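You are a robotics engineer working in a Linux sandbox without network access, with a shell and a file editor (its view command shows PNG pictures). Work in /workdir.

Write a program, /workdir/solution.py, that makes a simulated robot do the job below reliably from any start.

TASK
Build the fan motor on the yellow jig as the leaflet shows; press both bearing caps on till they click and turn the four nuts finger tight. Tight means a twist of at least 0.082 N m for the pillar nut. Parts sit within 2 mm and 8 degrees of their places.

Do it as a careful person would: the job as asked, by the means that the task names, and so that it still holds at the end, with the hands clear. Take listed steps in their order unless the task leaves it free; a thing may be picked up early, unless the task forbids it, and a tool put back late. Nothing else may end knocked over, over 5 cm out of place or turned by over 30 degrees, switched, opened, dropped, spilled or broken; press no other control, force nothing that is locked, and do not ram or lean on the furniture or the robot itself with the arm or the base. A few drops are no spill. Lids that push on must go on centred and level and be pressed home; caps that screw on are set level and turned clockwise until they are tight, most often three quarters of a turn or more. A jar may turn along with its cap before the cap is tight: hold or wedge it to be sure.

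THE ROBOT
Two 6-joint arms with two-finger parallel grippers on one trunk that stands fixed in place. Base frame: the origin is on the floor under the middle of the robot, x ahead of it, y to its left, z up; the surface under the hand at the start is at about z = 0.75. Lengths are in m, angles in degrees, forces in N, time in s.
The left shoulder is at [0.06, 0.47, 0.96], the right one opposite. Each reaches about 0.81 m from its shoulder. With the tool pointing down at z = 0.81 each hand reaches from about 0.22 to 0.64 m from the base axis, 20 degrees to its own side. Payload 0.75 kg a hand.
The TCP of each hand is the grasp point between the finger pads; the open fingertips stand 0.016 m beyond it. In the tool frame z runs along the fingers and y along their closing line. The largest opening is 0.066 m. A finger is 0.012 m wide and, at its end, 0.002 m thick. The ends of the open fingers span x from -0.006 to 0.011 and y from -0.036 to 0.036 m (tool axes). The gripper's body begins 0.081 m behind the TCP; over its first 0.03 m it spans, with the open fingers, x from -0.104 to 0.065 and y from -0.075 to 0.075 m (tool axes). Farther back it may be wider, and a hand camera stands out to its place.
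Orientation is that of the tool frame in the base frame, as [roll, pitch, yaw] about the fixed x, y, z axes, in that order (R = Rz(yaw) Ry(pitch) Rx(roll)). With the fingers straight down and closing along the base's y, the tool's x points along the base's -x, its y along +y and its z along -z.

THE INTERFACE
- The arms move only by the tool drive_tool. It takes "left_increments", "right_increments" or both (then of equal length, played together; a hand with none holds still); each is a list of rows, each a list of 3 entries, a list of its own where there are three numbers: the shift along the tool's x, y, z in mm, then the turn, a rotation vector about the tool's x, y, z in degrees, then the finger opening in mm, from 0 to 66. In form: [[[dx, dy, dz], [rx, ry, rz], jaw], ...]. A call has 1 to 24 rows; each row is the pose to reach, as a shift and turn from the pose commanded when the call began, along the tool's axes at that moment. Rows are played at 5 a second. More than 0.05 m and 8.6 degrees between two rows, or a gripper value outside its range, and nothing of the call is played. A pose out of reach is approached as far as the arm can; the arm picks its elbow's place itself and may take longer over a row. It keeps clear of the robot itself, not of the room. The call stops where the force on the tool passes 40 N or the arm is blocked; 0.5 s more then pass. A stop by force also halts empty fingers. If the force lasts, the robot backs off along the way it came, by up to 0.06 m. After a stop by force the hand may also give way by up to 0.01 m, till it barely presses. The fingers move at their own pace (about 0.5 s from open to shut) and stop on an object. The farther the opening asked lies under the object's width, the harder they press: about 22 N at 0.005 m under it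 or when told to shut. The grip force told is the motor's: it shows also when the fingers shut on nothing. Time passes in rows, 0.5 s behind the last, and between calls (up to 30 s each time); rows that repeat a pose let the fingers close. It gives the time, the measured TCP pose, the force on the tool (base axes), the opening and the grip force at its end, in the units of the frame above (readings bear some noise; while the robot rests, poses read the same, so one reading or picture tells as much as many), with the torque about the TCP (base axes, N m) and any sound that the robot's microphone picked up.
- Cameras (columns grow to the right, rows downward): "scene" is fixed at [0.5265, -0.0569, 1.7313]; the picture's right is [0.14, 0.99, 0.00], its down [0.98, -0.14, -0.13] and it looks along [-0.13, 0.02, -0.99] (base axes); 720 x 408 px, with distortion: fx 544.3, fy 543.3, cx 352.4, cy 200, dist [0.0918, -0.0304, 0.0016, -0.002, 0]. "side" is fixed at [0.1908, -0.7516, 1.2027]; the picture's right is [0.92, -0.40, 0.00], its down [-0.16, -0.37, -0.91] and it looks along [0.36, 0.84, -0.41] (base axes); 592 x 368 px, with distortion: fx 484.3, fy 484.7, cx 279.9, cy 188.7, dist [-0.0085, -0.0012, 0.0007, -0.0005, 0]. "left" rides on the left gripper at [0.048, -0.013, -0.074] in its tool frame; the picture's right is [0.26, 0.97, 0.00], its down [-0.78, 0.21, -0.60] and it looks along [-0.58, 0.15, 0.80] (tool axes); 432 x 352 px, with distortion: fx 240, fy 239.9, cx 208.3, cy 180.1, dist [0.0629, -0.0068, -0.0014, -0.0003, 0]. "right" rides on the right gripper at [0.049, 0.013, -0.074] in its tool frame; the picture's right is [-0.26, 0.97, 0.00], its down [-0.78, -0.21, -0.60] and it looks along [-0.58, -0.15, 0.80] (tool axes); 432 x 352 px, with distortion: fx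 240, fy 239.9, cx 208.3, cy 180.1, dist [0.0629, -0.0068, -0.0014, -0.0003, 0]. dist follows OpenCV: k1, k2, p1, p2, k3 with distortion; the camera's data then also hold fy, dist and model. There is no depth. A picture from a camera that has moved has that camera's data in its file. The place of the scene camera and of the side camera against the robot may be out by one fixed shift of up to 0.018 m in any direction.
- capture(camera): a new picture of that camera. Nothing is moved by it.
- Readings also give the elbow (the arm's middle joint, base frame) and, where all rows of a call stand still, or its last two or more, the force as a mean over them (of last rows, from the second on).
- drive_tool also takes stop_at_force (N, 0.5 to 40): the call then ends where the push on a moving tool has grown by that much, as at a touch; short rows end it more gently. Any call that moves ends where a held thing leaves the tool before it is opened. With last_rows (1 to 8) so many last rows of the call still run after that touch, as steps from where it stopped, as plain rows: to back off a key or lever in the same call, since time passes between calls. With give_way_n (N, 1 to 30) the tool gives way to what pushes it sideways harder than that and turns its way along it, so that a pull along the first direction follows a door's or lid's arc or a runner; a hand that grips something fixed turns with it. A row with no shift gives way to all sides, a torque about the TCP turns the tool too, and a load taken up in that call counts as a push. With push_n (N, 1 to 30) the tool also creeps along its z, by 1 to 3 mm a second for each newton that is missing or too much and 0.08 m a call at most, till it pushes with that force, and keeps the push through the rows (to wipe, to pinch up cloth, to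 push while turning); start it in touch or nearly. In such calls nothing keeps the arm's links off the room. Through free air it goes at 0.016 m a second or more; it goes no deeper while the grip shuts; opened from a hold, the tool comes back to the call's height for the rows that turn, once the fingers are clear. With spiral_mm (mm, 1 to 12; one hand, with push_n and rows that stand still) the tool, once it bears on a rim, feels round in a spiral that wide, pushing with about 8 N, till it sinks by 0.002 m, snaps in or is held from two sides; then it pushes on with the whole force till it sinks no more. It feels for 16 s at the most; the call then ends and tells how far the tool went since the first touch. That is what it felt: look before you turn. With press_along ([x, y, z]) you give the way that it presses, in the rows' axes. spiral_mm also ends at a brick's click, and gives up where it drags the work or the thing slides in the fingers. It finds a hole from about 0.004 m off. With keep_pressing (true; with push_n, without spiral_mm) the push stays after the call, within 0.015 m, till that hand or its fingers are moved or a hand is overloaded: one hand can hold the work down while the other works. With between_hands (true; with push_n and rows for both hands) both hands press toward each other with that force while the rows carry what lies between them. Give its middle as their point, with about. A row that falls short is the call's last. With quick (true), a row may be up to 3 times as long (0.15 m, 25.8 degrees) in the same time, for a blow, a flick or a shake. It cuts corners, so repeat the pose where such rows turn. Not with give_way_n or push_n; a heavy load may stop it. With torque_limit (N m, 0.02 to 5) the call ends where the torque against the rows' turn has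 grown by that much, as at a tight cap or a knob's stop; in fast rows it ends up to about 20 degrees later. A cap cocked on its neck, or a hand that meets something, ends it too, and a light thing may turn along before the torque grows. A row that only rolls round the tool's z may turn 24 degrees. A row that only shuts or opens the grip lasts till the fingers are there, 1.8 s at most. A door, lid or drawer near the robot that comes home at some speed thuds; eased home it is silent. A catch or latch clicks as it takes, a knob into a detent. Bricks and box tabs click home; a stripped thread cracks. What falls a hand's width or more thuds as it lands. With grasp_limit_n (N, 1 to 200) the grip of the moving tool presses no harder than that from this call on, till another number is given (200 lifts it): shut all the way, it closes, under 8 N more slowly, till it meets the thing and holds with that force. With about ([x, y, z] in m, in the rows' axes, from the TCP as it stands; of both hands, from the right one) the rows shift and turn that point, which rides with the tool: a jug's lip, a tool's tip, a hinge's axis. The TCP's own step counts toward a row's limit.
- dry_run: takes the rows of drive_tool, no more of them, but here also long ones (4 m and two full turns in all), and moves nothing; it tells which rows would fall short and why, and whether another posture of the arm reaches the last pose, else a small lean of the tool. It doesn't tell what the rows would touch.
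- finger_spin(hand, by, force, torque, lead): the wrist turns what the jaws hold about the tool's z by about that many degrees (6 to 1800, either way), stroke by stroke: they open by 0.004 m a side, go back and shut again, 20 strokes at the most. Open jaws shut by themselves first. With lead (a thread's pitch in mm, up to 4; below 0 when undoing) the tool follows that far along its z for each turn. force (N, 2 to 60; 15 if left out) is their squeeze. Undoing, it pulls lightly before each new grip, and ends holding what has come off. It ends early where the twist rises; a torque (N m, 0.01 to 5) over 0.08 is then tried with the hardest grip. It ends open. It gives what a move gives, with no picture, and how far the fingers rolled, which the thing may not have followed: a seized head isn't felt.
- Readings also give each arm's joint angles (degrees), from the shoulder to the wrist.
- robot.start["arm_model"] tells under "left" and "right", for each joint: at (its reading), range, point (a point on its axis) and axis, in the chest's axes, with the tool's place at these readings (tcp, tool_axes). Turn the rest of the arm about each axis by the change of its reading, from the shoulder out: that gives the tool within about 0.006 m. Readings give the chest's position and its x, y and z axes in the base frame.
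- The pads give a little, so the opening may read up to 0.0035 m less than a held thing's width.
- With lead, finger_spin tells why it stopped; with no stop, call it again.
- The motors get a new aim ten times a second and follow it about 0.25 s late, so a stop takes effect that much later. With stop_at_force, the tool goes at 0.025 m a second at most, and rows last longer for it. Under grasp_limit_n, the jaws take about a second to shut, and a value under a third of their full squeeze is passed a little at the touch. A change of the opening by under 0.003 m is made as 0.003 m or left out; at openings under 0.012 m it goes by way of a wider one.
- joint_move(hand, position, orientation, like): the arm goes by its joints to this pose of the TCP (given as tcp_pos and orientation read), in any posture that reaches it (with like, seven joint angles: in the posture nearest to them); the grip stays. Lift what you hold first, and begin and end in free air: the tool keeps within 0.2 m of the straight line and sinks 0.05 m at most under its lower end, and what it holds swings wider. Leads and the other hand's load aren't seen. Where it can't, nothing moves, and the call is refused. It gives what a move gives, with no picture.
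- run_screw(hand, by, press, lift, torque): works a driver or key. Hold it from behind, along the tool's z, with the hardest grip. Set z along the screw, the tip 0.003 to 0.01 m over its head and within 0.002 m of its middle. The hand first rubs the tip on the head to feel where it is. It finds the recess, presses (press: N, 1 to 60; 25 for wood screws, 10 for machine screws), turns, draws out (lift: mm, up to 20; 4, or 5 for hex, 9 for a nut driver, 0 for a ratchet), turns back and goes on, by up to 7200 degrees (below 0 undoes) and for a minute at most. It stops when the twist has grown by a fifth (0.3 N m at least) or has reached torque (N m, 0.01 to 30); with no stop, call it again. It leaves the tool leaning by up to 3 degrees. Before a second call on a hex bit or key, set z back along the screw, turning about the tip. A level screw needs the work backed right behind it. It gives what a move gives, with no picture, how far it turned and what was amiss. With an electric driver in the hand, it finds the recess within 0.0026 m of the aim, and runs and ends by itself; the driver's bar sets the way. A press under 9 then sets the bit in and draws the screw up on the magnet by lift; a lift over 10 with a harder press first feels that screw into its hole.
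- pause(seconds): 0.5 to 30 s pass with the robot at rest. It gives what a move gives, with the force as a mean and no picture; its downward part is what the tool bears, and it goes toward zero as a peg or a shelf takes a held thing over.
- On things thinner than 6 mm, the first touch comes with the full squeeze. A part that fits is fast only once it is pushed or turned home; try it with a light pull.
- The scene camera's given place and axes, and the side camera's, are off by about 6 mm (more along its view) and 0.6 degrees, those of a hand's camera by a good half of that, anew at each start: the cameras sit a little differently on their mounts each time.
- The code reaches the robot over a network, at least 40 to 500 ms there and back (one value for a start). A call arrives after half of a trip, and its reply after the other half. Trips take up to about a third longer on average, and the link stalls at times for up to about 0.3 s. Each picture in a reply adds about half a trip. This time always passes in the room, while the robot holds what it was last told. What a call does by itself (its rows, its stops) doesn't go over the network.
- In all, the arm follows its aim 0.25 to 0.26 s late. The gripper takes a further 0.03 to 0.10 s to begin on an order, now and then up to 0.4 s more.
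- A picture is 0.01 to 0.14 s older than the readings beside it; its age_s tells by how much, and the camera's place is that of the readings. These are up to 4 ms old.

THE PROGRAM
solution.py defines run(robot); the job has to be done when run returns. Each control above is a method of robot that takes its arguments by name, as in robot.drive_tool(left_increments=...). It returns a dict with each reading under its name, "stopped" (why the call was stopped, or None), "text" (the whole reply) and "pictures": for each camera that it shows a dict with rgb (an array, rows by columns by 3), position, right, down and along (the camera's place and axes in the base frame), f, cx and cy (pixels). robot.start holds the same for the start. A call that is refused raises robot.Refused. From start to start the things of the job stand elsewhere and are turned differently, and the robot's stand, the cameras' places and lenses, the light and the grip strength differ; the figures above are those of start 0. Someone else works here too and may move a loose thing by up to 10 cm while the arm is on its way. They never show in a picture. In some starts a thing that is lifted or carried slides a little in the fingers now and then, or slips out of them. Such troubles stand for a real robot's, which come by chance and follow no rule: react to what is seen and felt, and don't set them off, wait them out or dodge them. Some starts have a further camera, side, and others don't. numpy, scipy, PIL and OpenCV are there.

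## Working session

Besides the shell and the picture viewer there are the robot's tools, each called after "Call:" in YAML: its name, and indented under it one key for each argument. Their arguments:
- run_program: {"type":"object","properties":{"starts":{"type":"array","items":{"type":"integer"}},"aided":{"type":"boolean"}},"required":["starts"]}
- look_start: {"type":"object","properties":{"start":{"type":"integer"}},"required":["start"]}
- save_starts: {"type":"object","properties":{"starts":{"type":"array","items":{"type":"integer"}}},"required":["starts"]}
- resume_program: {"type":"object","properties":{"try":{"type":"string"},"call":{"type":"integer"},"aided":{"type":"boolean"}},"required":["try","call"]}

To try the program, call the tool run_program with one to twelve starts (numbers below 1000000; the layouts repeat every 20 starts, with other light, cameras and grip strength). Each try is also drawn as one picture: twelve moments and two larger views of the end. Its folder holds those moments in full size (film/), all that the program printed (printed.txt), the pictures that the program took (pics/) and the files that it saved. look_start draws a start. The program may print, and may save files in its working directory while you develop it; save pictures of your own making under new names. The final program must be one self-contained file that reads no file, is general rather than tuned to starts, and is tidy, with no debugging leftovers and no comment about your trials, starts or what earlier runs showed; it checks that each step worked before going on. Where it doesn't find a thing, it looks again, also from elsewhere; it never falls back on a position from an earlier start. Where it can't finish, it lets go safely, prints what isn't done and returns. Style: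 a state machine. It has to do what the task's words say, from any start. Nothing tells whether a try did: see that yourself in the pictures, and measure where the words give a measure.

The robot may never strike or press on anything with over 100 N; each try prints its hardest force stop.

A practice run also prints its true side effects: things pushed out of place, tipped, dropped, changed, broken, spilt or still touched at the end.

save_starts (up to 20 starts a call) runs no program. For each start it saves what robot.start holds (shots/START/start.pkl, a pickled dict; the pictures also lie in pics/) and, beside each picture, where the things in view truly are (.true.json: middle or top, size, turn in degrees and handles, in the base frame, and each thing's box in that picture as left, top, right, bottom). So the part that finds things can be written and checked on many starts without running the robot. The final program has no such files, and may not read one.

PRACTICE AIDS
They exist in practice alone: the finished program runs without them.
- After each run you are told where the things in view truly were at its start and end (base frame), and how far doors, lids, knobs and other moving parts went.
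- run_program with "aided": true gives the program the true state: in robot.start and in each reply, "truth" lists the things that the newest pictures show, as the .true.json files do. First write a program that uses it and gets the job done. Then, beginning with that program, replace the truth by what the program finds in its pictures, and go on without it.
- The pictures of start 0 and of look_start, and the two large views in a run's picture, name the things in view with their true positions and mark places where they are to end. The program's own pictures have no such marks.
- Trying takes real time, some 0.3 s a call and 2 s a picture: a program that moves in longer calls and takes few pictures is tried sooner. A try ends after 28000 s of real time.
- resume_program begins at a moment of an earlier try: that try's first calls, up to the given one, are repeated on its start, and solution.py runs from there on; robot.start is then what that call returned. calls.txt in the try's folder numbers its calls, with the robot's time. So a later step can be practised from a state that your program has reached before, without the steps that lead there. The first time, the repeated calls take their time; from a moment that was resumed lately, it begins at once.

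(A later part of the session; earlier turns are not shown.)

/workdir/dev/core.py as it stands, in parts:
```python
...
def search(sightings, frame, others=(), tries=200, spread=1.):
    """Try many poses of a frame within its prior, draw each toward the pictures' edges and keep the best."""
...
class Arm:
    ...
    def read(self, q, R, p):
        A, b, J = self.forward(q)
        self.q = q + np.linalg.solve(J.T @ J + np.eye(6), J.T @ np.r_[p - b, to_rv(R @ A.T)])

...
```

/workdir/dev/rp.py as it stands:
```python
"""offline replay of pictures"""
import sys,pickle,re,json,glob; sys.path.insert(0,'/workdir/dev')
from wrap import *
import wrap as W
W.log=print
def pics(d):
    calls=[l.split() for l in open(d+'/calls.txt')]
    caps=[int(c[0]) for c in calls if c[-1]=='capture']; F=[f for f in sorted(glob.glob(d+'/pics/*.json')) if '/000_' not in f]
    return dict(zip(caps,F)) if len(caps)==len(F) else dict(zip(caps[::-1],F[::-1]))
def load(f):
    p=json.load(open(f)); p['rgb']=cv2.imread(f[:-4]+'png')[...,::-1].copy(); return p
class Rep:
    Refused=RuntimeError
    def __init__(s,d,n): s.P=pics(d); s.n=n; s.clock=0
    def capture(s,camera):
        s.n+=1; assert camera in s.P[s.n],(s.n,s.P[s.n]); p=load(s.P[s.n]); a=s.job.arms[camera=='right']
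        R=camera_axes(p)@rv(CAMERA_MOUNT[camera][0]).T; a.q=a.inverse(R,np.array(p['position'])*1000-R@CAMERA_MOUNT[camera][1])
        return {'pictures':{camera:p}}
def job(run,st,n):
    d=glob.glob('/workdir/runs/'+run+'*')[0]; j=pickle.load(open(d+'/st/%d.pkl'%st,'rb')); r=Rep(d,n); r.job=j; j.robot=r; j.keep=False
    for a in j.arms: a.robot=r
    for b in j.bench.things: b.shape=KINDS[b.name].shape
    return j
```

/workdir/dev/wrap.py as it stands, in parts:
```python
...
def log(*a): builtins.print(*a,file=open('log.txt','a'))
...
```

```bash
cd /workdir && cat src/f_map.py
```

```text
TABLE_HEIGHT, TRAY_HEIGHT = 750., 8.
CELL = 2.
GRID = np.stack(np.meshgrid(np.arange(220, 760, CELL), np.arange(-520, 520, CELL), indexing='ij'), -1)


def tints(view):
    """Each pixel's colour against the mat's, which is the commonest blue of the first picture of a camera."""
    if not hasattr(view, 'tint'):
        c = np.log(view.img + 8) @ np.float32([[1 / 3, 1, -.5], [1 / 3, 0, 1], [1 / 3, -1, -.5]])
        owner = getattr(view, 'arm', view)
        if not hasattr(owner, 'mat_colour'):
            owner.mat_colour = np.median(c[c[..., 1] < np.percentile(c[..., 1], 2) + .15], axis=0)
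        view.tint = c - owner.mat_colour
    return view.tint


def likeness(view, colour):
    """How near each pixel is to a colour, from 0 to 1."""
    if colour not in view.likenesses:
        d = (tints(view) - np.float32(colour)) / np.float32([.45, .14 + .16 * colour[1], .04 + .03 * colour[1]])
        view.likenesses[colour] = np.exp(-.5 * (d * d).sum(2))
    return view.likenesses[colour]


def from_above(view, image, z):
    """A picture as it would lie on the grid at this height; 0 where the camera doesn't see."""
    C = view.local(np.dstack([GRID, np.full(GRID.shape[:2], z)]))
    return view.sample(image, view.pixels(C)) * (C[..., 2] > 30)


def ring_mean(plan, r0, r1):
    n = int(r1 / CELL) + 1
    r = np.hypot(*np.mgrid[-n:n + 1, -n:n + 1]) * CELL
    kernel = np.clip(np.minimum(r - r0, r1 - r) / CELL + .8, 0, 1)
    return cv2.filter2D(plan, -1, kernel / kernel.sum())


def peaks(score, radius, least, most):
    """The places of the highest maxima of a score on the grid."""
    size = 2 * int(radius / CELL) + 1
    cells = np.argwhere((score == cv2.dilate(score, np.ones((size, size)))) & (score > least))
    return [GRID[i, j] for i, j in sorted(cells, key=lambda c: -score[c[0], c[1]])[:most]]


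def guess_jig(view):
    """Roughly where a view shows a yellow block with blue around it."""
    z, jig = TABLE_HEIGHT + TRAY_HEIGHT, KINDS['jig']
    yellow = ring_mean(from_above(view, likeness(view, jig.colour), z + JIG_TOP / 3), 0, 50)
    blue = ring_mean(from_above(view, likeness(view, (0, 0, 0)), z), 70, 100)
    return [np.r_[xy, z] for xy in peaks(yellow * np.minimum(blue * 4, 1), 60, .2, 1)]


def patch_points(body):
    r0, r1, z = KINDS[body.name].patch
    R, p = body.world()
    r, a = np.meshgrid(np.sqrt(np.linspace(r0 ** 2, r1 ** 2, 4)), np.arange(16) * np.pi / 8)
    return np.c_[(r * np.cos(a)).ravel(), (r * np.sin(a)).ravel(), np.full(r.size, z)] @ R.T + p


def resemblance(views, body, things):
    """How well the pictures bear a body out: the shares of its edges and of its colour, and the pixels of edge in view."""
    others = [b for b in things if b is not body]
    edges, colour, X = np.zeros(2), [], patch_points(body)
    for view in views:
        share, length = Edges(view, [body], others).seek(1.5).agreement()
        edges += share * length, length
        uv = view.project(X)
        uv = uv[view.inside(uv) & view.clear(X, others)]
        if len(uv):
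            colour += list(view.sample(likeness(view, KINDS[body.name].colour), uv))
    return edges[0] / max(edges[1], 1), np.mean(colour) if colour else 0., edges[1]


def credit(views, body, things):
    """From 0 to 1: how sure it is that the pictures show this body."""
    edges, colour, length = resemblance(views, body, things)
    return edges * min(colour / .4, 1) ** .7 * min(length / 50, 1)


def middle(body):
    """The middle of a part's main body, from its origin."""
    return body.R[:, 2] * body.shape.slabs[0, 5:].mean()


def lies(body):
    return abs(body.R[2, 2]) < .7


def stand_loose(body, shift):
    """Let a fit slide and turn a part on its floor."""
    turn = 3 * shift if KINDS[body.name].period or lies(body) else .01
    return body.loosen((shift, shift, .01), (.01, .01, turn), middle(body))


def try_out(view, guess, things, shift, lean=.01):
    """The body, near a guess and turned any way, that fits a view best."""
    period, bodies = 360 if lies(guess) else KINDS[guess.name].period, []
    for yaw in np.arange(0, period or 1, 22.5):
        body = Body(guess.shape, Rz(yaw) @ guess.R, name=guess.name)
        body.p = guess.p + middle(guess) - middle(body)
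        body.loosen(shift, (lean, lean, 10 if period else .01), middle(body))
        search([(view, [body])], body, things, tries=80 if lean < 1 else 400)
        found = fit([(view, [body])], [body], things, spans=(2.5, 1.5))[0]
        bodies.append((np.prod(found.agreement()) / (found.agreement()[1] + 30), body))
    return max(bodies, key=lambda b: b[0])[1].fix()


def make(name, p, R=None):
    return Body(KINDS[name].shape, R, p, name=name)


class Bench:
    """What is known of the mat, the jig and the parts."""

    def __init__(self, p):
        self.jig = Body(KINDS['jig'].shape, p=p, name='jig')
        self.things, self.stands = [self.jig], []
        self.mat = Frame(p=p)
        self.mat_half = np.zeros(2)

    def outline(self, views):
        """Find the mat's rectangle: the blue that reaches the jig."""
        z = self.jig.p[2]
        blue = np.any([from_above(v, likeness(v, (0, 0, 0)), z) > .45 for v in views], axis=0)
        labels = cv2.connectedComponents(cv2.morphologyEx(np.uint8(blue), cv2.MORPH_OPEN, np.ones((4, 4))))[1]
        near = np.bincount(labels[np.linalg.norm(GRID - self.jig.p[:2], axis=2) < 110])
        mat = np.isin(labels, 1 + np.nonzero(near[1:] > 60)[0])
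        if mat.any():
            centre, size, turn = cv2.minAreaRect(np.float32(GRID[mat]))
            self.mat = Frame(Rz(wrap(turn, 90)), (*centre, z))
            self.mat_half = np.roll(size, int(round((turn - wrap(turn, 90)) / 90))) / 2

    def off_mat(self, xy):
        """How far these places lie outside the mat; below 0 on it."""
        return (np.abs((xy - self.mat.p[:2]) @ self.mat.R[:2, :2]) - self.mat_half).max(-1)

    def floor(self, xy):
        return self.jig.p[2] - TRAY_HEIGHT * (self.off_mat(xy) > 0)

    def anchor(self, views, jigs):
        """Fix the jig between the places where the hands' views have it, and the views against it."""
        self.jig.p = np.r_[np.mean([jig.p[:2] for jig in jigs], axis=0), self.jig.p[2]]
        self.jig.R = Rz(wrap(bearing(jigs[0].R[:, 0]), 90))
        for view, jig in zip(views, jigs):
            turn = self.jig.R @ Rz(90 * round((bearing(jig.R[:, 0]) - bearing(self.jig.R[:, 0])) / 90)) @ jig.R.T
            view.tool.R, view.tool.p = turn @ view.tool.R, turn @ (view.tool.p - jig.p) + self.jig.p
        self.jig.loosen((40, 40, 5), (.01, .01, 20))
        fit([(view, [self.jig]) for view in views], [self.jig] + [view.tool for view in views], spans=(3, 3, 2, 1.5))
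        self.jig.fix()

    def built(self):
        return [b for b in self.things if self.jig in b.chain()]

    def loose(self, name=None):
        return [b for b in self.things if b.parent is None and b is not self.jig and name in (None, b.name)]

    def obstacles(self, but=None):
        return [b for b in self.built() + self.loose() + self.stands if b is not but]

    def shaken(self):
        """The jig, freed for a fit as far as work on it may have moved it."""
        return self.jig.loosen((1.2, 1.2, .01), (.01, .01, 1.5))

    def drop(self, body):
        self.things = [b for b in self.things if b is not body]

    def forget(self, views, least):
        """Drop the loose parts that aren't where these views should show them."""
        for body in self.loose():
            if resemblance(views, body, self.things)[2] > 40 and credit(views, body, self.things) < least:
                self.drop(body)

    def notice_gaps(self, views):
        """Drop the loose parts in whose place these views show the bare mat."""
        for body, view in product(self.loose(), views):
            X = patch_points(body)
            if body in self.things and view.inside(view.project(X)).all() and view.local(X)[:, 2].min() > 30:
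                bare = view.sample(likeness(view, (0, 0, 0)), view.project(X))
                if np.mean(bare > .5) > .7 and resemblance([view], body, self.things)[0] < .3:
                    print(f'a {body.name} has been moved')
                    self.drop(body)

    def missing(self):
        return [name for name, kind in KINDS.items() if sum(b.name == name for b in self.things) < kind.count]

    def berths(self, name, astray):
        """Where a part may be: its floor, the height of its middle over that, its axes, and the region of the grid.
        One that has gone astray may stand or lie anywhere on the mat, on the table or on a large thing."""
        z, half, off = self.jig.p[2], middle(make(name, UP))[2], self.off_mat(GRID)
        places = [(z, KINDS[name].stand + half, np.eye(3), off < 0)]
        floors = [(z, off < 0), (z - TRAY_HEIGHT, (off > 12) & (GRID[..., 0] < self.mat.p[0] + 40))]
        for body in self.things:
            if KINDS[body.name].period == 90 and KINDS[name].period != 90:
                (R, p), slab = body.world(), body.shape.slabs[0]
                floors.append((p[2] + slab[6], np.abs((GRID - p[:2]) @ R[:2, :2]).max(2) < slab[2]))
        for floor, region in floors if astray else ():
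            if name != 'armature' and (KINDS[name].stand or floor != z):
                places.append((floor, FOOT.get(name, 0) + half, np.eye(3), region))
            if name in LYING and floor <= z:
                places.append((floor, LYING[name], Ry(90) @ Rz(90), region))
        return places

    def hints(self, view, name, floor, height, R, region):
        """Bodies at the vacant places where a view shows the colour of a kind."""
        kind, offset = KINDS[name], middle(make(name, UP, R))
        r0, r1, z = kind.patch if R[2, 2] > .7 else (0, LYING[name], 0)
        plan = from_above(view, likeness(view, kind.colour), floor + height + z - offset[2])
        score = ring_mean(plan, r0, r1) - .7 * ring_mean(plan, kind.radius + 4, kind.radius + 10)
        places = peaks(cv2.GaussianBlur(score, (0, 0), 1.2) * region, kind.radius * 1.5, .1, 14)
        bodies = [make(name, np.r_[xy, floor + height] - offset, R) for xy in places]
        return [b for b in bodies if self.vacant(view, b, floor)][:kind.count + 2]

    def discover(self, views, names, astray=False):
        """Add the parts of these kinds that some views show and that aren't known yet."""
        guesses = []
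        for name in names:
            for berth in self.berths(name, astray):
                sure = []
                for view in views:
                    for hint in self.hints(view, name, *berth):
                        if any(np.linalg.norm(p - hint.p) < 12 for p in sure):
                            continue
                        body = try_out(view, hint, self.things, (4.5, 4.5, .01))
                        if credit([view], body, self.things) > .25:
                            fit([(v, [body]) for v in views], [stand_loose(body, 3)], self.things, spans=(2.5, 1.5))
                            guesses.append((credit(views, body.fix(), self.things), body, view, berth[0]))
                            sure += [body.p] if guesses[-1][0] > .55 else []
        for score, body, view, floor in sorted(guesses, key=lambda g: -g[0]):
            if score > .42 and body.name in self.missing() and self.vacant(view, body, floor):
                self.things.append(body)
                if body.name == 'armature' and not lies(body):
                    self.stands.append(Body(ARMATURE_BLOCK, p=np.r_[body.p[:2], floor]))

    def vacant(self, view, body, floor):
        """Whether nothing that is known accounts for the place where a view shows this body over a floor."""
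        X = patch_points(body)
        rays = X - view.frame.world()[1]
        behind = X + rays * (np.maximum(X[:, 2:] - floor - .5, 0) / np.maximum(-rays[:, 2:], 20))
        return view.clear(behind, self.things).mean() > .6 and view.inside(view.project(X)).mean() > .6

    def adjust(self, views):
        """Fit the loose parts and some views together."""
        bodies = [stand_loose(b, 3) for b in self.loose()]
        fit([(v, self.things) for v in views], bodies + [v.tool for v in views], spans=(3, 2.5, 2, 1.5))
        for b in bodies:
            b.fix()

    def complete(self, views, astray=False):
        """Look for the missing parts, the large ones first."""
        for least in (10, 0, 0):
            self.discover(views, [name for name in self.missing() if KINDS[name].radius > least], astray)
```

```bash
cd /workdir && sed -n 1,330p src/g_job.py
```

```text
MOST_STRAIN = 3.15
# Where the hands look for a lost part: how far to their own side, with what heading and tilt, and how far ahead.
SEARCH_PLACES = ((.46, 15, 25, 0), (.4, 20, 5, -60), (.3, 15, 5, -170), (.59, 50, 12, 0), (.25, 30, 15, 0),
                 (.75, 0, 10, 0), (.45, 35, 20, 50), (.85, 0, 5, -170))
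THREAD_PITCH, FINGER_TIGHT, SPANNER = .8, .082, 11.2


class State(Enum):
    SURVEY = auto()
    CHOOSE = auto()
    FIND = auto()
    PICK = auto()
    HAND_OVER = auto()
    FIT = auto()
    CHECK = auto()
    PRESS = auto()
    TIGHTEN = auto()
    NEXT = auto()
    RECOVER = auto()
    FINISH = auto()


class Plan(NamedTuple):
    score: float
    arm: Arm
    part: Body
    tilt: float
    take: float
    give: float
    spot: np.ndarray = None


class Stroke(NamedTuple):
    arm: Arm
    tilt: float
    span: float
    first: float


def require(condition, otherwise):
    if not condition:
        raise Trouble(otherwise)


class Hands:
    """The two arms at the bench: seeing, and moving clear of the things and of each other."""

    def __init__(self, robot):
        self.robot, self.bench = robot, None
        self.arms = [Arm(robot, 'left'), Arm(robot, 'right')]

    def other(self, arm):
        return self.arms[arm is self.arms[0]]

    def see(self, arms, *loose):
        """Take pictures with these hands, and fit the hands and some loosened bodies to them."""
        views = [arm.look() for arm in arms]
        tools = {arm: Frame(*arm.pose()) for arm in self.arms} | {view.arm: view.tool for view in views}
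        things = self.bench.things
        for arm, tool in tools.items():
            if arm.load:
                arm.load.parent = tool
        for view in views:
            view.screens += fingers(tools[self.other(view.arm)], self.other(view.arm).gap)
            self.register(view, [b for b in things if b in self.bench.obstacles() and (b not in loose or b is self.bench.jig)])
        for body in loose:
            search([(view, [b for b in things if body in b.chain()]) for view in views], body, things, tries=100)
        fit([(view, things) for view in views], [view.tool for view in views] + list(loose), spans=(3, 2, 1.5))
        for view in views:
            view.arm.learn(view)
        for body in loose:
            body.fix()
        self.bench.notice_gaps(views)
        return views

    def register(self, view, landmarks):
        """Find a view's place among some landmarks; if it fits badly where it should be, also farther off."""
        trials = []
        for spread in (1, 4):
            search([(view, landmarks)], view.arm.expect(view, spread).tool, self.bench.things, tries=60 * spread)
            share = fit([(view, landmarks)], [view.tool], self.bench.things, spans=(3, 2))[0].agreement()[0]
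            trials.append((share - .02 * spread, view.tool.R, view.tool.p, view.tool.prior))
            if share > .6:
                break
        _, view.tool.R, view.tool.p, view.tool.prior = max(trials, key=lambda trial: trial[0])

    def room(self, arm, pose, hand):
        """How far a hand at a pose is from the things and from the mat."""
        R, p = pose
        return min(clearance(R, p, hand, self.bench.obstacles(), 15), (hand @ R[2]).min() + p[2] - self.bench.jig.p[2] - 4)

    def route(self, arm, R, p, jaw):
        """Joint readings up, across and down to a pose, as three lists."""
        A, b = arm.pose(arm.goal)
        hands = [hand_skin(arm.gap, arm.load)] + ([] if arm.load else [hand_skin(jaw)])
        for z in max(b[2], p[2]) + np.arange(0, 200, 10):
            start, end = np.r_[b[:2], z], np.r_[p[:2], z]
            q0, q1 = arm.joints(A, start), arm.joints(R, end)
            way = np.linspace(q0, q1, arm.rows_between(q0, q1, 12, 5) + 1)
            if all(self.room(arm, arm.pose(q), hand) > 11 for q in way for hand in hands):
                break
        return (arm.line(A, start, 14) if z > b[2] + 1 else [], arm.swing(q0, q1),
                arm.line(R, p, 18, (R, end)) if z > p[2] + 1 else [])

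    def travel(self, arm, R, p, jaw=None, alone=False):
        """Go to a pose over the things; the other hand gives way first if it has to."""
        jaw = arm.jaw if jaw is None else jaw
        up, across, down = self.route(arm, R, p, jaw)
        if not alone:
            self.make_room(arm, [arm.pose(q) for q in up + across + down])
        arm.follow(up + across + down, [arm.jaw] * len(up) + [jaw] * len(across + down))

    def make_room(self, arm, poses):
        other = self.other(arm)
        there = other.pose()
        if not other.load and min(apart(pose, there) for pose in poses) < 14:
            self.withdraw(other)

    def withdraw(self, arm):
        """Draw a hand back to its own side."""
        z = self.bench.jig.p[2]
        self.travel(arm, attitude(30 * arm.side, 25), np.array([400, -250 * arm.side, z + 180]), OPEN, alone=True)

    def back_off(self, arm):
        """Rise from a part that has been let go, to where the camera sees it."""
        R, p = arm.pose(arm.goal)
        for _ in range(2):
            with suppress(Slip):
                arm.go(R, p + 20 * UP, pace=7)
                return self.travel(arm, R, p + 25 * UP - 70 * R[:, 2], OPEN)

    def watch(self, arm, parts, worker):
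        """Bring a hand's camera to where it sees these parts while the other hand works."""
        pose = lookout(arm, parts, worker, self.bench.obstacles())
        if pose is None:
            self.withdraw(arm)
        elif np.linalg.norm(pose[1] - arm.pose()[1]) > 12 or np.linalg.norm(to_rv(pose[0] @ arm.pose()[0].T)) > 4:
            self.travel(arm, *pose, OPEN)

    def lift(self, arm, height):
        """Raise what a hand has gripped; far out, where the shoulder is too weak for it, by the other joints."""
        R, p = arm.pose(arm.goal)
        if arm.strain(arm.goal) < MOST_STRAIN:
            arm.go(R, p + height * UP, pace=8)
            if arm.q[1] < arm.goal[1] + 1.5:
                return
            arm.halt()
        inward, hand = bearing(arm.shoulder - p), hand_skin(arm.gap, arm.load)
        paths = [self.hauling(arm, inward + turn) for turn in (0, -20, 20)]
        path = max(paths, key=lambda path: min(min(self.room(arm, arm.pose(q), hand) for q in path[4:]), 8))
        self.make_room(arm, [arm.pose(q) for q in path])
        arm.follow(path)

    @staticmethod
    def hauling(arm, direction):
        """Joint readings up and then along a direction, with the shoulder still and the hand yawing instead."""
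        (R, p), yaw, path = arm.pose(arm.goal), 0, []
        for shift in [7.5 * UP] * 4 + [Rz(direction) @ [7.5, 0, 0]] * 16:
            p = p + shift
            while arm.joints(Rz(yaw) @ R, p)[1] < arm.goal[1] and abs(yaw) < 70:
                yaw -= .25 * arm.side
            path.append(arm.joints(Rz(yaw) @ R, p))
            path[-1][1] = arm.goal[1]
        return path

    def let_go(self, arm, jaw):
        """Open a hand on what it has set down."""
        arm.load.parent = Frame(*arm.pose())
        arm.load.move_to(None)
        heavy, arm.load, arm.weight = arm.weight > 1, None, 0.
        if heavy:
            arm.follow([arm.goal])
        arm.grip(min(jaw, OPEN), grasp_limit_n=200)


class Job(Hands):
    """The state machine that builds the motor. Each state's method returns the next state."""

    def __init__(self, robot):
        super().__init__(robot)
        self.state, self.failed, self.plan, self.unseen = State.SURVEY, None, None, []
        self.done = self.troubles = self.clicks = 0
        self.attitude = np.eye(3)

    def run(self):
        while self.state:
            self.state = self.advance()

    def advance(self):
        try:
            return getattr(self, self.state.name.lower())()
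        except (Trouble, self.robot.Refused) as trouble:
            print(f'{self.state.name.lower()}, step {self.done + 1}: {trouble}')
            self.troubles += 1
            if self.state is State.FINISH:
                return None
            if self.state is not State.RECOVER:
                self.failed = self.state
            return State.RECOVER if self.troubles < 5 else State.FINISH

    @property
    def step(self):
        return STEPS[self.done]

    def axis(self, guide, height):
        """The point, at a height over the mat, on the line along which a guide takes the step's part."""
        R, p = self.guide(guide).world()
        p = p + R @ [*self.step.at, 0]
        return p + R[:, 2] * (self.bench.jig.p[2] + height - p[2]) / R[2, 2]

    def guide(self, name):
        return max((b for b in self.bench.built() if b.name == name), key=lambda b: b.world()[1][2])

    def seat(self, height):
        return self.axis(self.step.stages[-1][0], height)

    def carrying(self, point, yaw=None):
        """The tool's pose that holds the part upright at a point. A small part may lean a little."""
        R = upright(self.plan.part, self.plan.give, bearing(self.bench.jig.R[:, 0]) if yaw is None else yaw)
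        if KINDS[self.step.name].weight or np.linalg.norm(to_rv(R @ self.attitude.T)) > 3:
            self.attitude = R
        return self.attitude, point - self.attitude @ self.plan.part.p

    def held_at(self, point=np.zeros(3)):
        """Where a point of the held part is, by the arm's readings."""
        R, p = self.plan.arm.pose()
        return R @ (self.plan.part.R @ point + self.plan.part.p) + p

    def held_height(self):
        return self.held_at()[2] - self.bench.jig.p[2]

    def holds(self, arm):
        return -4.5 < arm.gap - self.step.width < 2

    def look_round(self, across, heading, tilt, ahead=0):
        """Bring each hand's camera over its own side of the mat."""
        mat = self.bench.mat
        reach = np.abs(mat.R[1, :2]) @ self.bench.mat_half
        for arm in self.arms:
            self.travel(arm, *vantage(arm, mat.p + [ahead, -arm.side * across * reach, 0], heading * arm.side, tilt), OPEN)

    def survey(self):
        """Find the jig, the mat and the parts."""
        for arm in self.arms:
            arm.halt()
        guesses = []
        for camera in self.robot.start['pictures']:
            if not guesses:
                pic = self.robot.capture(camera=camera)['pictures'][camera]
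                guesses = guess_jig(View(pic, Frame(camera_axes(pic), np.array(pic['position']) * 1000)))
        require(guesses, 'no camera shows the jig')
        self.bench = bench = Bench(guesses[0])
        views, jigs = zip(*[self.sight_jig(arm) for arm in self.arms])
        bench.anchor(views, jigs)
        for view in views:
            view.arm.learn(view)
        views = list(views) + self.see(self.arms)
        bench.outline(views)
        bench.discover(views, [name for name in bench.missing() if KINDS[name].radius > 10])
        bench.adjust(views)
        self.look_round(.59, 50, 12)
        views += self.see(self.arms)
        bench.adjust(views)
        bench.forget(views, .55)
        bench.complete(views)
        bench.adjust(views)
        bench.outline(views)
        for view in views[-2:]:
            view.arm.learn(view)
        return State.CHOOSE

    def sight_jig(self, arm):
        """A hand's first view of the jig, and the jig as it shows there. The hand ends over its own side of the mat."""
        centre = self.bench.jig.p
        for aside, heading in ((30, 30), (0, 45), (70, 15)):
            self.travel(arm, *vantage(arm, centre + [25, -arm.side * aside, 0], heading * arm.side, 25), OPEN)
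            view = arm.look()
            for p in guess_jig(view):
                jig = try_out(view, make('jig', p), [], 13, lean=3.5)
                if credit([view], jig, []) > .65:
                    self.travel(arm, *vantage(arm, centre + [25, -arm.side * 140, 0], 15 * arm.side, 25), OPEN)
                    return view, jig
        raise Trouble(f'the {arm.name} hand does not see the jig')

    def find(self):
        """Look for the missing parts from one place after another."""
        for place in SEARCH_PLACES:
            self.look_round(*place)
            self.bench.complete(self.see(self.arms), astray=True)
            if not self.bench.missing():
                break
        self.unseen = self.bench.missing()
        require(self.bench.loose(self.step.name), f'no {self.step.name} is to be seen')
        return State.CHOOSE

    def weigh_up(self, arm, part, spot=None):
        """The best way for an arm to take a part to its seat, or to a spot on the table."""
        step, bench, plans = self.step, self.bench, []
        bodies = bench.obstacles(part)
        for tilt in step.tilts:
            taking, take = best_heading(arm, step, part.p, bearing(part.R[:, 0]), tilt, [step.width + 12], bodies, (0, 25, 50))
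            if spot is not None:
                giving, give = best_heading(arm, step, spot, 0, tilt, [step.width + 6], bodies, (0, 25, 50))
            elif step.name == 'nut':
                span, give = widest_stroke(arm, step, self.seat(step.rest), tilt, bodies)
                giving = .2 + span / 300 if span else -1
            else:
                giving, give = best_heading(arm, step, self.seat(step.low + 3), bearing(bench.jig.R[:, 0]), tilt,
                                            [step.width, step.width + 5], bodies, (0, 10, 25, 45, 65))
            plans.append(Plan(min(taking, giving) - .08 * len(plans), arm, part, tilt, take, give, spot))
            if plans[-1].score > .6:
                break
        return max(plans, key=lambda plan: plan.score)

    def table_spot(self):
        """A free place on the table before the mat, which both arms reach."""
        bench, kind = self.bench, KINDS[self.step.name]
        places = [np.array([x, y]) for x in np.arange(500, 280, -4.) for y in (0, 40, -40, 80, -80)]
        places = [xy for xy in places if bench.off_mat(xy) > 56
                  and all(np.linalg.norm(b.p[:2] - xy) > 80 for b in bench.loose() if b is not self.plan.part)]
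        xy = min(places, key=lambda xy: np.linalg.norm(xy - [500, 0]) + abs(xy[1]))
        return np.r_[xy, bench.floor(xy) + FOOT.get(self.step.name, 0)]

    def choose(self):
        """Decide which part to take with which arm; where neither reaches both it and its seat, it is handed over."""
        parts = self.bench.loose(self.step.name)
        if not parts or set(self.bench.missing()) - set(self.unseen):
            return State.FIND
        pairs = sorted(product(self.arms, parts),
                       key=lambda pair: (pair[0].name != self.step.hand, np.linalg.norm(pair[1].p - pair[0].shoulder)))
```

```bash
cd /workdir && sed -n 330,640p src/g_job.py
```

```text
                       key=lambda pair: (pair[0].name != self.step.hand, np.linalg.norm(pair[1].p - pair[0].shoulder)))
        plans = []
        for arm, part in pairs:
            plan = self.weigh_up(arm, part)
            plans.append(plan._replace(score=plan.score - (.4 + .2 * KINDS[part.name].weight) * (arm.name != self.step.hand)))
            if plans[-1].score > .1:
                break
        self.plan = max(plans, key=lambda plan: plan.score)
        if self.plan.score < -.1:
            spot = self.table_spot()
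            self.plan = max((self.weigh_up(arm, part, spot) for arm, part in pairs
                             if np.linalg.norm(part.p - spot) > 30), key=lambda plan: plan.score, default=self.plan)
        require(self.plan.score > -.3, f'the {self.step.name} is out of reach')
        return State.PICK

    def post_watcher(self):
        """Put the free hand where it sees the part go on."""
        step, plan = self.step, self.plan
        heights = [entry for _, entry, _ in step.stages[::-1]]
        parts = [Body(plan.part.shape, p=self.seat(z), name=step.name) for z in heights]
        worker = [grasp_pose(step, self.seat(z), plan.give, plan.tilt) for z in heights + [step.low, 125, 160]]
        worker.append((worker[0][0], worker[0][1] + 25 * UP - 70 * worker[0][0][:, 2]))
        self.watch(self.other(plan.arm), parts, worker)

    def pick(self):
        """Grip the part and lift it."""
        step, plan, bench = self.step, self.plan, self.bench
        arm, part, kind = plan.arm, plan.part, KINDS[step.name]
        R, p = grasp_pose(step, part.p, plan.take, plan.tilt)
        self.travel(arm, R, p + 25 * UP, min(step.width + 13, OPEN))
        views = self.see([arm], part.loosen((2, 2, .3), (.01, .01, 5 if kind.period else .01)))
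        if resemblance(views, part, bench.things)[0] < .33:
            bench.drop(part)
            raise Trouble(f'the {step.name} is not where it was')
        heading = plan.take + (wrap(bearing(part.R[:, 0]) - plan.take, kind.period) if kind.period else 0)
        miss = arm.settle(*grasp_pose(step, part.p, heading, plan.tilt), *((1.2, 1.2) if kind.weight else (.8, .7)))
        require(miss[2] < 3, f'the fingers do not get down to the {step.name}')
        arm.grip(0, grasp_limit_n=2 if step.name == 'felt' else 200)
        require(self.holds(arm), f'the fingers have not shut on the {step.name}')
        part.move_to(Frame(*arm.pose()))
        part.p[1] = 0
        arm.load, arm.weight, arm.goal = part, kind.weight, arm.q
        self.lift(arm, 50 if step.name == 'armature' else 30)
        self.track([arm])
        return State.FIT if plan.spot is None else State.HAND_OVER

    def track(self, arms, *loose):
        """See how the held part sits in the fingers."""
        arm, part = self.plan.arm, self.plan.part
        R, p = part.R, part.p
        for shift, turn in ((1, 3.5), (4, 12)):
            require(self.holds(arm), f'the {part.name} has left the fingers')
            part.R, part.p = R, p
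            views = self.see(arms, part.loosen((shift, .35 * shift, shift), (turn / 2, turn, turn / 2)), *loose)
            if resemblance(views, part, self.bench.things)[0] > .42:
                return
            loose = ()
        raise Trouble(f'the {part.name} is not seen in the fingers')

    def set_down(self, spot):
        """Stand the held part on a spot and let go of it."""
        arm, part = self.plan.arm, self.plan.part
        self.travel(arm, *self.carrying(spot + 12 * UP, 0))
        self.track([arm])
        arm.go(*self.carrying(spot - 3 * UP, 0), pace=3)
        self.let_go(arm, self.step.width + 12)
        part.R = Rz(bearing(part.R[:, 0]))
        self.back_off(arm)
        self.see([arm], part.loosen((2, 2, 1.5), (.01, .01, 3)))

    def hand_over(self):
        """Leave the part where the other arm reaches it."""
        self.set_down(self.plan.spot)
        return State.CHOOSE

    def enter(self, guide, entry, tolerance):
        """Centre the held part over a guide and start it on."""
        arm, part, step = self.plan.arm, self.plan.part, self.step
        nose = min(part.shape.slabs[:, 5].min(), 0) * UP
        low = max(entry - 7, step.low)
        on = max(entry - 3, step.rest + 2.5, low + 3.5)
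        for attempt in range(3):
            for _ in range(3):
                arm.settle(*self.carrying(self.axis(guide, entry + 4)), tolerance, 1.5, part.R @ nose + part.p)
                self.track(self.arms, *self.loosened(guide))
                if np.hypot(*(self.held_at(nose) - self.axis(guide, entry))[:2]) < tolerance + .2:
                    break
            arm.sink(max(self.held_height() - low, 1))
            if self.held_height() > on:
                self.wiggle(self.axis(guide, low))
            if self.held_height() <= on:
                return
            arm.go(*self.carrying(self.axis(guide, entry + 10)), pace=5)
        raise Trouble(f'the {step.name} does not go on')

    def loosened(self, guide):
        """The guide, freed for a fit as far as it has play."""
        body = self.guide(guide)
        if guide == 'armature':
            return [body.loosen((.3, .3, .3), (.7, .7, .01))]
        return [body.loosen((.4, .4, .2), .01)] if guide == 'bush' else []

    def wiggle(self, point, width=2.2):
        """Feel round a point with the held part."""
        R, p = self.carrying(point)
        arm = self.plan.arm
        arm.follow([arm.joints(R, p + Rz(a) @ [r * width, 0, 0]) for r in (.45, .7, 1) for a in np.arange(7) * 360 / 7]
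                   + [arm.joints(R, p)])

    def lower(self):
        """Run the held part down its guide; where it catches, ease off and feel round."""
        arm, step = self.plan.arm, self.step
        if step.low < step.stages[-1][1] - 7:
            arm.go(*self.carrying(self.seat(step.low)), pace=6)
        for width in (2.5, 3.5, 4.5):
            if self.held_height() < step.low + 5.5:
                return
            self.wiggle(self.seat(self.held_height() - 2), width)
            arm.go(*self.carrying(self.seat(step.low)), pace=4)

    def fit(self):
        """Bring the held part over its seat and lower it all the way."""
        arm, step = self.plan.arm, self.step
        guide, entry, _ = step.stages[0]
        self.post_watcher()
        self.travel(arm, *self.carrying(self.axis(guide, max(entry, ROD_TOP) + 17)))
        self.track(self.arms, *self.loosened(guide))
        self.clicks = arm.clicks
        for stage in step.stages:
            self.enter(*stage)
        if step.name == 'nut':
            return State.TIGHTEN
        self.lower()
        self.let_go(arm, step.width + (8 if KINDS[step.name].weight else 5))
        self.back_off(arm)
        return State.CHECK

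    def check(self):
        """See that the part sits in its place."""
        step, part, bench = self.step, self.plan.part, self.bench
        seat, square = self.seat(step.rest), KINDS[step.name].period == 90
        part.R, part.p = bench.jig.R.copy(), seat.copy()
        views = self.see(self.arms, part.loosen((1.2, 1.2, 4 if square else 2), (2.5, 2.5, 2 if square else .01)))
        off = part.p - seat
        require(resemblance(views, part, bench.things)[0] > .4, f'the {step.name} is not seen in its place')
        require(np.hypot(*off[:2]) < 2.5 and abs(off[2]) < 2.5 and slant(part.R) < 8, f'the {step.name} is not seated')
        if step.name != 'armature':
            part.R = Rz(bearing(part.R[:, 0]))
        part.move_to(bench.jig)
        return State.PRESS if step.name == 'cap' else State.NEXT

    def press(self):
        """Press the cap with the fingertips, harder and harder, till it clicks."""
        arm, cap = self.plan.arm, self.plan.part
        R = attitude(self.plan.give, self.plan.tilt)
        p = cap.world()[1] + cap.shape.slabs[0, 6] * UP - R @ [10.9, 0, TIP]
        self.travel(arm, R, p + 15 * UP, 18)
        self.see(self.arms, cap.loosen((.5, .5, .5), .01))
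        p = cap.world()[1] + cap.shape.slabs[0, 6] * UP - R @ [10.9, 0, TIP]
        arm.settle(R, p + 4 * UP, .8, 1.5)
        arm.sink(4)
        aim, give = arm.aim, -np.degrees(arm.forward(arm.q)[2][2]) / 1000 / PRESS_STIFFNESS
        for force in (6, 11, 16, 21, 26, 31):
            arm.drive([aim + give * (force - 2.5), aim + give * force])
            if (arm.clicks > self.clicks and force > 10) or arm.force[2] > 32:
                break
        arm.drive([aim + give * force / 2, aim])
        self.back_off(arm)
        require(arm.clicks > self.clicks, 'the cap has not clicked')
        self.see(self.arms, cap.loosen((.5, .5, 1), .01))
        return State.NEXT

    def arc(self, grip, height):
        """Joint readings along a clockwise stroke round the nut."""
        headings = np.linspace(grip.first, grip.first - grip.span, int(grip.span / 7) + 2)
        return [grip.arm.joints(*grasp_pose(self.step, self.seat(height), h, grip.tilt)) for h in headings]

    def unwind(self, arm, arc):
        """Open the fingers and go back to the start of a stroke."""
        reached = np.linalg.norm(arc - arm.goal, axis=1).argmin()
        arm.follow([arm.goal] * 2 + arc[reached::-1], self.step.width + 8)

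    def spin(self, grip, height):
        """One stroke with the fingers barely shut, like a spanner's, so that they don't drag the jig about."""
        arc, arm = self.arc(grip, height), grip.arm
        turn, back = [arm.goal] * 2 + arc[1:], [arc[-1]] * 2 + arc[-2::-1]
        try:
            arm.follow(turn + back, [SPANNER] * len(turn) + [self.step.width + 8] * len(back))
        except Slip:
            self.unwind(arm, arc)

    def idle_twist(self, grip, height):
        """The twist that the arm reads along a stroke with open fingers."""
        arc, twists = self.arc(grip, height), []
        for q in arc[1:]:
            grip.arm.follow([q])
            twists.append(grip.arm.torque[2])
        self.unwind(grip.arm, arc)
        return np.median(twists)

    def wrench(self, grip, height, idle):
        """One slow stroke at full squeeze. It ends where the nut takes the twist and forces the fingers apart."""
        arc, arm, tight = self.arc(grip, height), grip.arm, False
        with suppress(Slip):
            arm.grip(0)
            for q in arc[1:]:
                arm.follow([q])
                tight = arm.torque[2] - idle > 1.5 * FINGER_TIGHT and arm.gap > self.step.width - .5
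                if tight:
                    break
        self.unwind(arm, arc)
        return tight

    def nut_height(self, arm, height):
        """See how far down its rod the nut is."""
        nut, bench = self.plan.part, self.bench
        arm.jump(arm.goal)
        bench.things.remove(nut)
        view, = self.see([arm], bench.shaken())
        found = try_out(view, make('nut', self.seat(height)), bench.things, (.3, .3, 1.5))
        nut.R, nut.p, nut.parent = found.R, found.p, None
        bench.things.append(nut.move_to(bench.jig))
        require(resemblance([view], nut, bench.things)[0] > .45, 'the nut is not seen on its rod')
        return nut.p[2]

    def tighten(self):
        """Run the nut down by strokes about its rod, till it stands still and the fingers slip over its corners."""
        step, plan, bench = self.step, self.plan, self.bench
        seat, bodies = self.seat(step.rest), bench.obstacles(plan.part)
        if plan.arm.load:
            self.let_go(plan.arm, step.width + 8)
            plan.part.move_to(bench.jig)
        height = plan.part.p[2]
        grip = max((Stroke(arm, tilt, *widest_stroke(arm, step, seat, tilt, bodies)) for arm in self.arms for tilt in step.tilts),
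                   key=lambda g: g.span + 12 * (g.arm is plan.arm) + 6 * (g.tilt == plan.tilt))
        arm = grip.arm
        self.make_room(arm, [arm.pose(q) for q in self.arc(grip, height)])
        R, p = grasp_pose(step, self.seat(height), grip.first, grip.tilt)
        if np.linalg.norm(to_rv(R @ arm.pose()[0].T)) > 4 or np.linalg.norm(p - arm.pose()[1]) > 8:
            if arm is not plan.arm:
                self.withdraw(plan.arm)
            self.travel(arm, R, p + 22 * UP, step.width + 8)
            self.see([arm])
            arm.settle(*grasp_pose(step, self.seat(height), grip.first, grip.tilt), 1, 1.5)
        height, strokes, stalls = self.nut_height(arm, height), 3 if grip.span > 60 else 6, 0
        while stalls < (1 if height < step.rest + 1.8 else 3):
            for k in range(strokes):
                self.spin(grip, max(height - k / strokes * THREAD_PITCH, step.rest))
            before, height = height, self.nut_height(arm, max(height - THREAD_PITCH, step.rest))
            stalls += before - height < .25
        grip = grip._replace(span=min(grip.span, 60))
        idle, proofs = self.idle_twist(grip, height), 0
        for _ in range(8):
            proofs += self.wrench(grip, height, idle)
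            height = self.nut_height(arm, height)
            if proofs == 2:
                break
        require(height < step.rest + 1.8, 'the nut does not run down')
        require(proofs, 'the nut is not tight')
        self.back_off(arm)
        return State.NEXT

    def next(self):
        print(f'step {self.done + 1} is done: {self.step.name}')
        self.done, self.troubles = self.done + 1, 0
        return State.CHOOSE if self.done < len(STEPS) else State.FINISH

    def recover(self):
        """Get clear of the things and take the step up again from where it stands."""
        if self.failed in (State.SURVEY, State.CHOOSE, State.FIND):
            return State.SURVEY if self.failed is State.SURVEY else State.FIND
        arm, part, bench = self.plan.arm, self.plan.part, self.bench
        if arm.load and self.holds(arm):
            return State.FIT if self.plan.spot is None else State.HAND_OVER
        if arm.load:
            self.let_go(arm, self.step.width + 5)
        else:
            arm.grip(min(max(arm.gap, self.step.width + 5), OPEN), grasp_limit_n=200)
        self.back_off(arm)
        if self.failed in (State.PRESS, State.TIGHTEN):
            return self.failed
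        bench.drop(part)
        return State.CHOOSE

    def finish(self):
        """Set down what is held, draw both hands back and tell what isn't done."""
        print('not done:', ', '.join(step.name for step in STEPS[self.done:]) or 'nothing')
        for arm in self.arms:
            if arm.load:
                self.set_down(self.table_spot())
        for arm in self.arms if self.bench else ():
            self.withdraw(arm)


def run(robot):
    Job(robot).run()
```

```bash
cd /workdir && cat > dev/chk.py <<'EOF'
import glob,re,sys,collections,numpy as np
D=collections.defaultdict(list)
for f in sorted(sum([glob.glob('runs/%s_start*/log.txt'%r) for r in sys.argv[1:]],[])):
    L=open(f).read().split('\n')
    for i,l in enumerate(L):
        m=re.match(r'\d+ t=\d+ CHECK (\d+)',l)
        if m:
            for k in L[i+1:i+4]:
                n=re.search(r'\| ([a-z ]+) ([\d.]+) ([\d.]+) (\d+) moved \[(.*?)\] \[(.*?)\] at \[(.*?)\]',k)
                if n: D[int(m.group(1)),n.group(1)].append([float(n.group(j)) for j in(2,3,4)]+[float(n.group(7).split()[2])]); break
for k in sorted(D):
    a=np.array(D[k]); print(k,len(a),'e',np.percentile(a[:,0],[0,10,50]).round(2),'c',np.percentile(a[:,1],[0,10,50]).round(2),'len',np.percentile(a[:,2],[0,50]),'z',np.percentile(a[:,3],[0,10,50,90,100]).round(1))
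EOF
python3 dev/chk.py 048 050; cat dev/brief.py; cat dev/d2.py; cat dev/drop.py; cat build.py
```

```text
(0, 'rear bell') 18 e [0.69 0.72 0.76] c [0.12 0.13 0.15] len [1224.  1278.5] z [24.  24.  24.1 24.2 24.2]
(1, 'bush') 16 e [0.42 0.47 0.58] c [0.21 0.24 0.26] len [154. 169.] z [27.4 27.4 28.  29.  29.1]
(2, 'felt') 16 e [0.75 0.79 0.86] c [0.56 0.6  0.65] len [180. 337.] z [30.2 30.5 30.7 31.3 31.6]
(3, 'cap') 16 e [0.57 0.62 0.69] c [0.81 0.82 0.86] len [196.  391.5] z [29.1 29.5 29.8 30.2 30.3]
(4, 'stator') 16 e [0.42 0.64 0.68] c [0.22 0.26 0.34] len [386. 554.] z [42.8 43.2 43.5 46.7 49.1]
(5, 'armature') 13 e [0.56 0.59 0.66] c [0.   0.1  0.27] len [409. 437.] z [42.4 43.1 43.7 43.9 44.2]
(6, 'spacer') 13 e [0.64 0.67 0.7 ] c [0.73 0.74 0.78] len [134. 214.] z [64.8 65.1 65.3 65.9 65.9]
(7, 'front bell') 13 e [0.66 0.67 0.71] c [0.3  0.33 0.39] len [942. 970.] z [63.6 63.8 64.  64.2 64.4]
(8, 'bush') 12 e [0.55 0.57 0.62] c [0.28 0.29 0.34] len [102. 187.] z [83.9 84.  84.4 84.8 85. ]
(9, 'felt') 12 e [0.42 0.5  0.54] c [0.07 0.09 0.22] len [337. 358.] z [85.6 85.7 86.2 86.6 86.6]
(10, 'cap') 12 e [0.55 0.55 0.58] c [0.65 0.71 0.77] len [409.  456.5] z [85.1 85.1 85.4 85.7 85.8]
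(11, 'washer') 12 e [0.51 0.54 0.64] c [0.1  0.11 0.18] len [ 91.  131.5] z [83.4 83.6 83.9 84.1 84.5]
(12, 'washer') 12 e [0.52 0.59 0.64] c [0.38 0.39 0.44] len [106.  149.5] z [82.5 82.7 83.6 84.5 84.6]
(13, 'washer') 12 e [0.54 0.63 0.68] c [0.09 0.1  0.24] len [ 96. 112.] z [81.7 81.8 82.1 84.4 84.5]
(14, 'washer') 12 e [0.54 0.57 0.68] c [0.17 0.28 0.38] len [122. 176.] z [82.5 83.  84.2 84.6 84.7]
"""compact view of a log: brief.py run [from [to]]"""
import sys,re,glob
def short(l):
    l=l.strip(); l=re.sub(r'\s+',' ',l); l=l.replace('[ ','[').replace(' ]',']').replace('-0. ','0 ').replace('-0.]','0]'); l=re.sub(r'(\d)\.([ \]])',r'\1\2',l)
    return l.replace('moved ','mv').replace('sur ','').replace(' see ',' ')
if __name__=='__main__':
  a=int(sys.argv[2]) if len(sys.argv)>2 else 0; b=int(sys.argv[3]) if len(sys.argv)>3 else 1e9; n=0
  for l in open(glob.glob('/workdir/runs/'+sys.argv[1].replace('_','_start')+'/log.txt')[0]):
    m=re.match(r'\s*(!! )?(\d+) ',l); n=int(m.group(2)) if m else n
    if a<=n<=b: print(short(l)[:230])
import sys; sys.path.insert(0,'/workdir/dev')
from rp import *
import copy
s=int(sys.argv[1]); j,V=pickle.load(open('/workdir/runs/050_start%d/drop.pkl'%s,'rb')); b=j.bench
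for x in b.things: x.shape=KINDS[x.name].shape
base=list(b.things); print(s,'jig',b.jig.p.round(),'missing',b.missing())
def show(ks):
    b.things=list(base); views=[v for k in ks for v in V[k]]; t=time.process_time(); b.complete(views,True)
    print(ks,'%.0fs'%(time.process_time()-t),'; '.join('%s%s %d %d %.0f e%.2f c%.2f'%(x.name[:7],' L' if lies(x) else '',*(x.p+middle(x))[:2],(x.p)[2]-b.jig.p[2],*resemblance(views,x,b.things)[:2]) for x in b.things if x not in base))
for ks in eval(sys.argv[2]): show(ks)
from wrap import *
def scatter(robot,seed,order):
    rng=np.random.default_rng(seed); j=Dev(Tap(robot)); j.survey(); b=j.bench
    for d in order:
        try:
            j.done=d; st=j.step
            parts=b.loose(st.name); arm0=j.arms[st.hand=='right']
            plans=[j.weigh_up(a,p,np.array([356,0,750.])) for a in j.arms for p in parts]
            j.plan=max(plans,key=lambda p:min(p.score,.5)+.1*(p.arm is arm0)-np.linalg.norm(p.part.p-p.arm.shoulder)/5000)
            j.pick(); arm,part=j.plan.arm,j.plan.part
            table=rng.random()<.25 or st.name=='rear bell'
            R,p=j.carrying(np.array([356,-100*arm.side,790.]) if table else j.axis('jig',112 if d<5 else 156),0)
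            up,ac,dn=j.route(arm,R,p,0); path=up+ac; j.make_room(arm,[arm.pose(q) for q in path])
            k=int((rng.uniform(.8,1) if table else rng.uniform(.15,.75))*len(path)); path=path[:k+3]
            log('DROP',st.name,arm.pose(path[k])[1]-b.jig.p)
            arm.load=None; arm.weight=0; b.drop(part)
            try: arm.follow(path+[path[-1]]*3,[0]*k+[min(st.width+12,66)]*(len(path)+3-k),grasp_limit_n=200)
            except Slip: pass
        except Exception as e: log('fail',d,repr(e)); j.plan.arm.load=None
    V=[]
    for place in SEARCH_PLACES:
        try: j.look_round(*place); V.append(j.see(j.arms))
        except Exception as e: log('fail',place,repr(e))
    j.last=None; pickle.dump((j,V),open('drop.pkl','wb')); print('END',j.robot.n)
import glob,sys
src='\n\n'.join(open(f).read().strip('\n')+'\n' for f in sorted(glob.glob('/workdir/src/*.py')))
open('/workdir/dev/core.py','w').write(src)
if len(sys.argv)>1: open('/workdir/solution.py','w').write(src)
```

```bash
cd /workdir && cat dev/rp.py; cat dev/ed.py; ls runs/050_start110 runs/050_start110/st | head -80; python3 dev/brief.py 050_114 | grep -n -i -B3 -A6 "left the tool" | cut -c1-200 | head -60
```

```text
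"""offline replay of pictures"""
import sys,pickle,re,json,glob; sys.path.insert(0,'/workdir/dev')
from wrap import *
import wrap as W
W.log=print
def pics(d):
    calls=[l.split() for l in open(d+'/calls.txt')]
    caps=[int(c[0]) for c in calls if c[-1]=='capture']; F=[f for f in sorted(glob.glob(d+'/pics/*.json')) if '/000_' not in f]
    return dict(zip(caps,F)) if len(caps)==len(F) else dict(zip(caps[::-1],F[::-1]))
def load(f):
    p=json.load(open(f)); p['rgb']=cv2.imread(f[:-4]+'png')[...,::-1].copy(); return p
class Rep:
    Refused=RuntimeError
    def __init__(s,d,n): s.P=pics(d); s.n=n; s.clock=0
    def capture(s,camera):
        s.n+=1; assert camera in s.P[s.n],(s.n,s.P[s.n]); p=load(s.P[s.n]); a=s.job.arms[camera=='right']
        R=camera_axes(p)@rv(CAMERA_MOUNT[camera][0]).T; a.q=a.inverse(R,np.array(p['position'])*1000-R@CAMERA_MOUNT[camera][1])
        return {'pictures':{camera:p}}
def job(run,st,n):
    d=glob.glob('/workdir/runs/'+run+'*')[0]; j=pickle.load(open(d+'/st/%d.pkl'%st,'rb')); r=Rep(d,n); r.job=j; j.robot=r; j.keep=False
    for a in j.arms: a.robot=r
    for b in j.bench.things: b.shape=KINDS[b.name].shape
    return j
def edit(p,*pairs):
    s=open(p).read()
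    for a,b in pairs:
        assert s.count(a)==1,(s.count(a),a); s=s.replace(a,b)
    open(p,'w').write(s)
def between(p,a,b,new):
    s=open(p).read(); i=s.index(a); j=s.index(b,i) if b else len(s); open(p,'w').write(s[:i]+new+s[j:])
runs/050_start110:
calls.txt
film
film.png
log.txt
pics
printed.txt
see
solution.py
st
trace.txt

runs/050_start110/st:
100.pkl
102.pkl
112.pkl
136.pkl
138.pkl
148.pkl
15.pkl
165.pkl
167.pkl
180.pkl
19.pkl
196.pkl
208.pkl
222.pkl
224.pkl
233.pkl
257.pkl
259.pkl
268.pkl
286.pkl
288.pkl
297.pkl
335.pkl
337.pkl
34.pkl
346.pkl
360.pkl
362.pkl
372.pkl
409.pkl
43.pkl
437.pkl
439.pkl
447.pkl
476.pkl
478.pkl
491.pkl
499.pkl
517.pkl
519.pkl
527.pkl
546.pkl
548.pkl
556.pkl
571.pkl
573.pkl
581.pkl
601.pkl
70.pkl
72.pkl
81.pkl
11-19 t=37 PICK 0 rear bell
12-21 l 0.71/2210 [-0.1 -1 -0.9] 0.3 | rear bell 0.76 0.40 1266 mv[-0.3 0 0.5] [0 0 0] at [-45.4 135.4 0.5] [0 0 0]
13-24 settle l 3 [-0.63 -0.7 -0.3]
14:!! 26 drive_tool stopped in row 6 (left hand): the held thing left the tool; the commanded pose is now the measured one []
15:>>> pick, step 1: the left arm stopped short: stopped in row 6 (left hand): the held thing left the tool; the commanded pose is now the measured one
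16-27 t=50 RECOVER 0 rear bell
17-27 release at 32.5 low 21.5 [0.4 0.5 -1.3]
18-30 t=56 CHOOSE 0 rear bell
19-30 t=56 FIND 0 rear bell
20-34 l 0.73/1510 [-0.3 0.4 0.5] 0.1 r 0.70/2170 [0 0 -0.1] 0.1
21-map [519.97 -55.64 755.61] -0.1 [537 -52 755.61] [111 304] missing [] [('felt', 455, -324), ('front bell', 475, -191), ('armature', 596, 170), ('cap', 515, -290), ('stator', 585, 80), ('cap', 515, 
--
24-34 t=60 PICK 0 rear bell
25-36 l 0.73/2197 [-0.1 -0.5 -0.5] 0.2 | rear bell 0.77 0.43 1254 mv[-0.3 0 0.4] [0 0 0] at [-47.9 134.8 0.4] [0 0 -1]
26-39 settle l 3 [-0.49 -0.51 -0.13]
27:!! 41 drive_tool stopped in row 5 (left hand): the held thing left the tool; the commanded pose is now the measured one []
28:>>> pick, step 1: the left arm stopped short: stopped in row 5 (left hand): the held thing left the tool; the commanded pose is now the measured one
29-42 t=73 RECOVER 0 rear bell
30-42 release at 32.5 low 21.5 [-1.3 1.4 -1.2]
31-45 t=79 CHOOSE 0 rear bell
32-45 t=79 FIND 0 rear bell
33-49 l 0.74/1522 [-0.5 0.3 0.4] 0.1 r 0.69/2162 [0 0 0.1] 0.0
34-map [519.97 -55.64 755.61] -0.1 [537 -52 755.61] [111 304] missing [] [('felt', 455, -324), ('front bell', 475, -191), ('armature', 596, 170), ('cap', 515, -290), ('stator', 585, 80), ('cap', 515, 
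```

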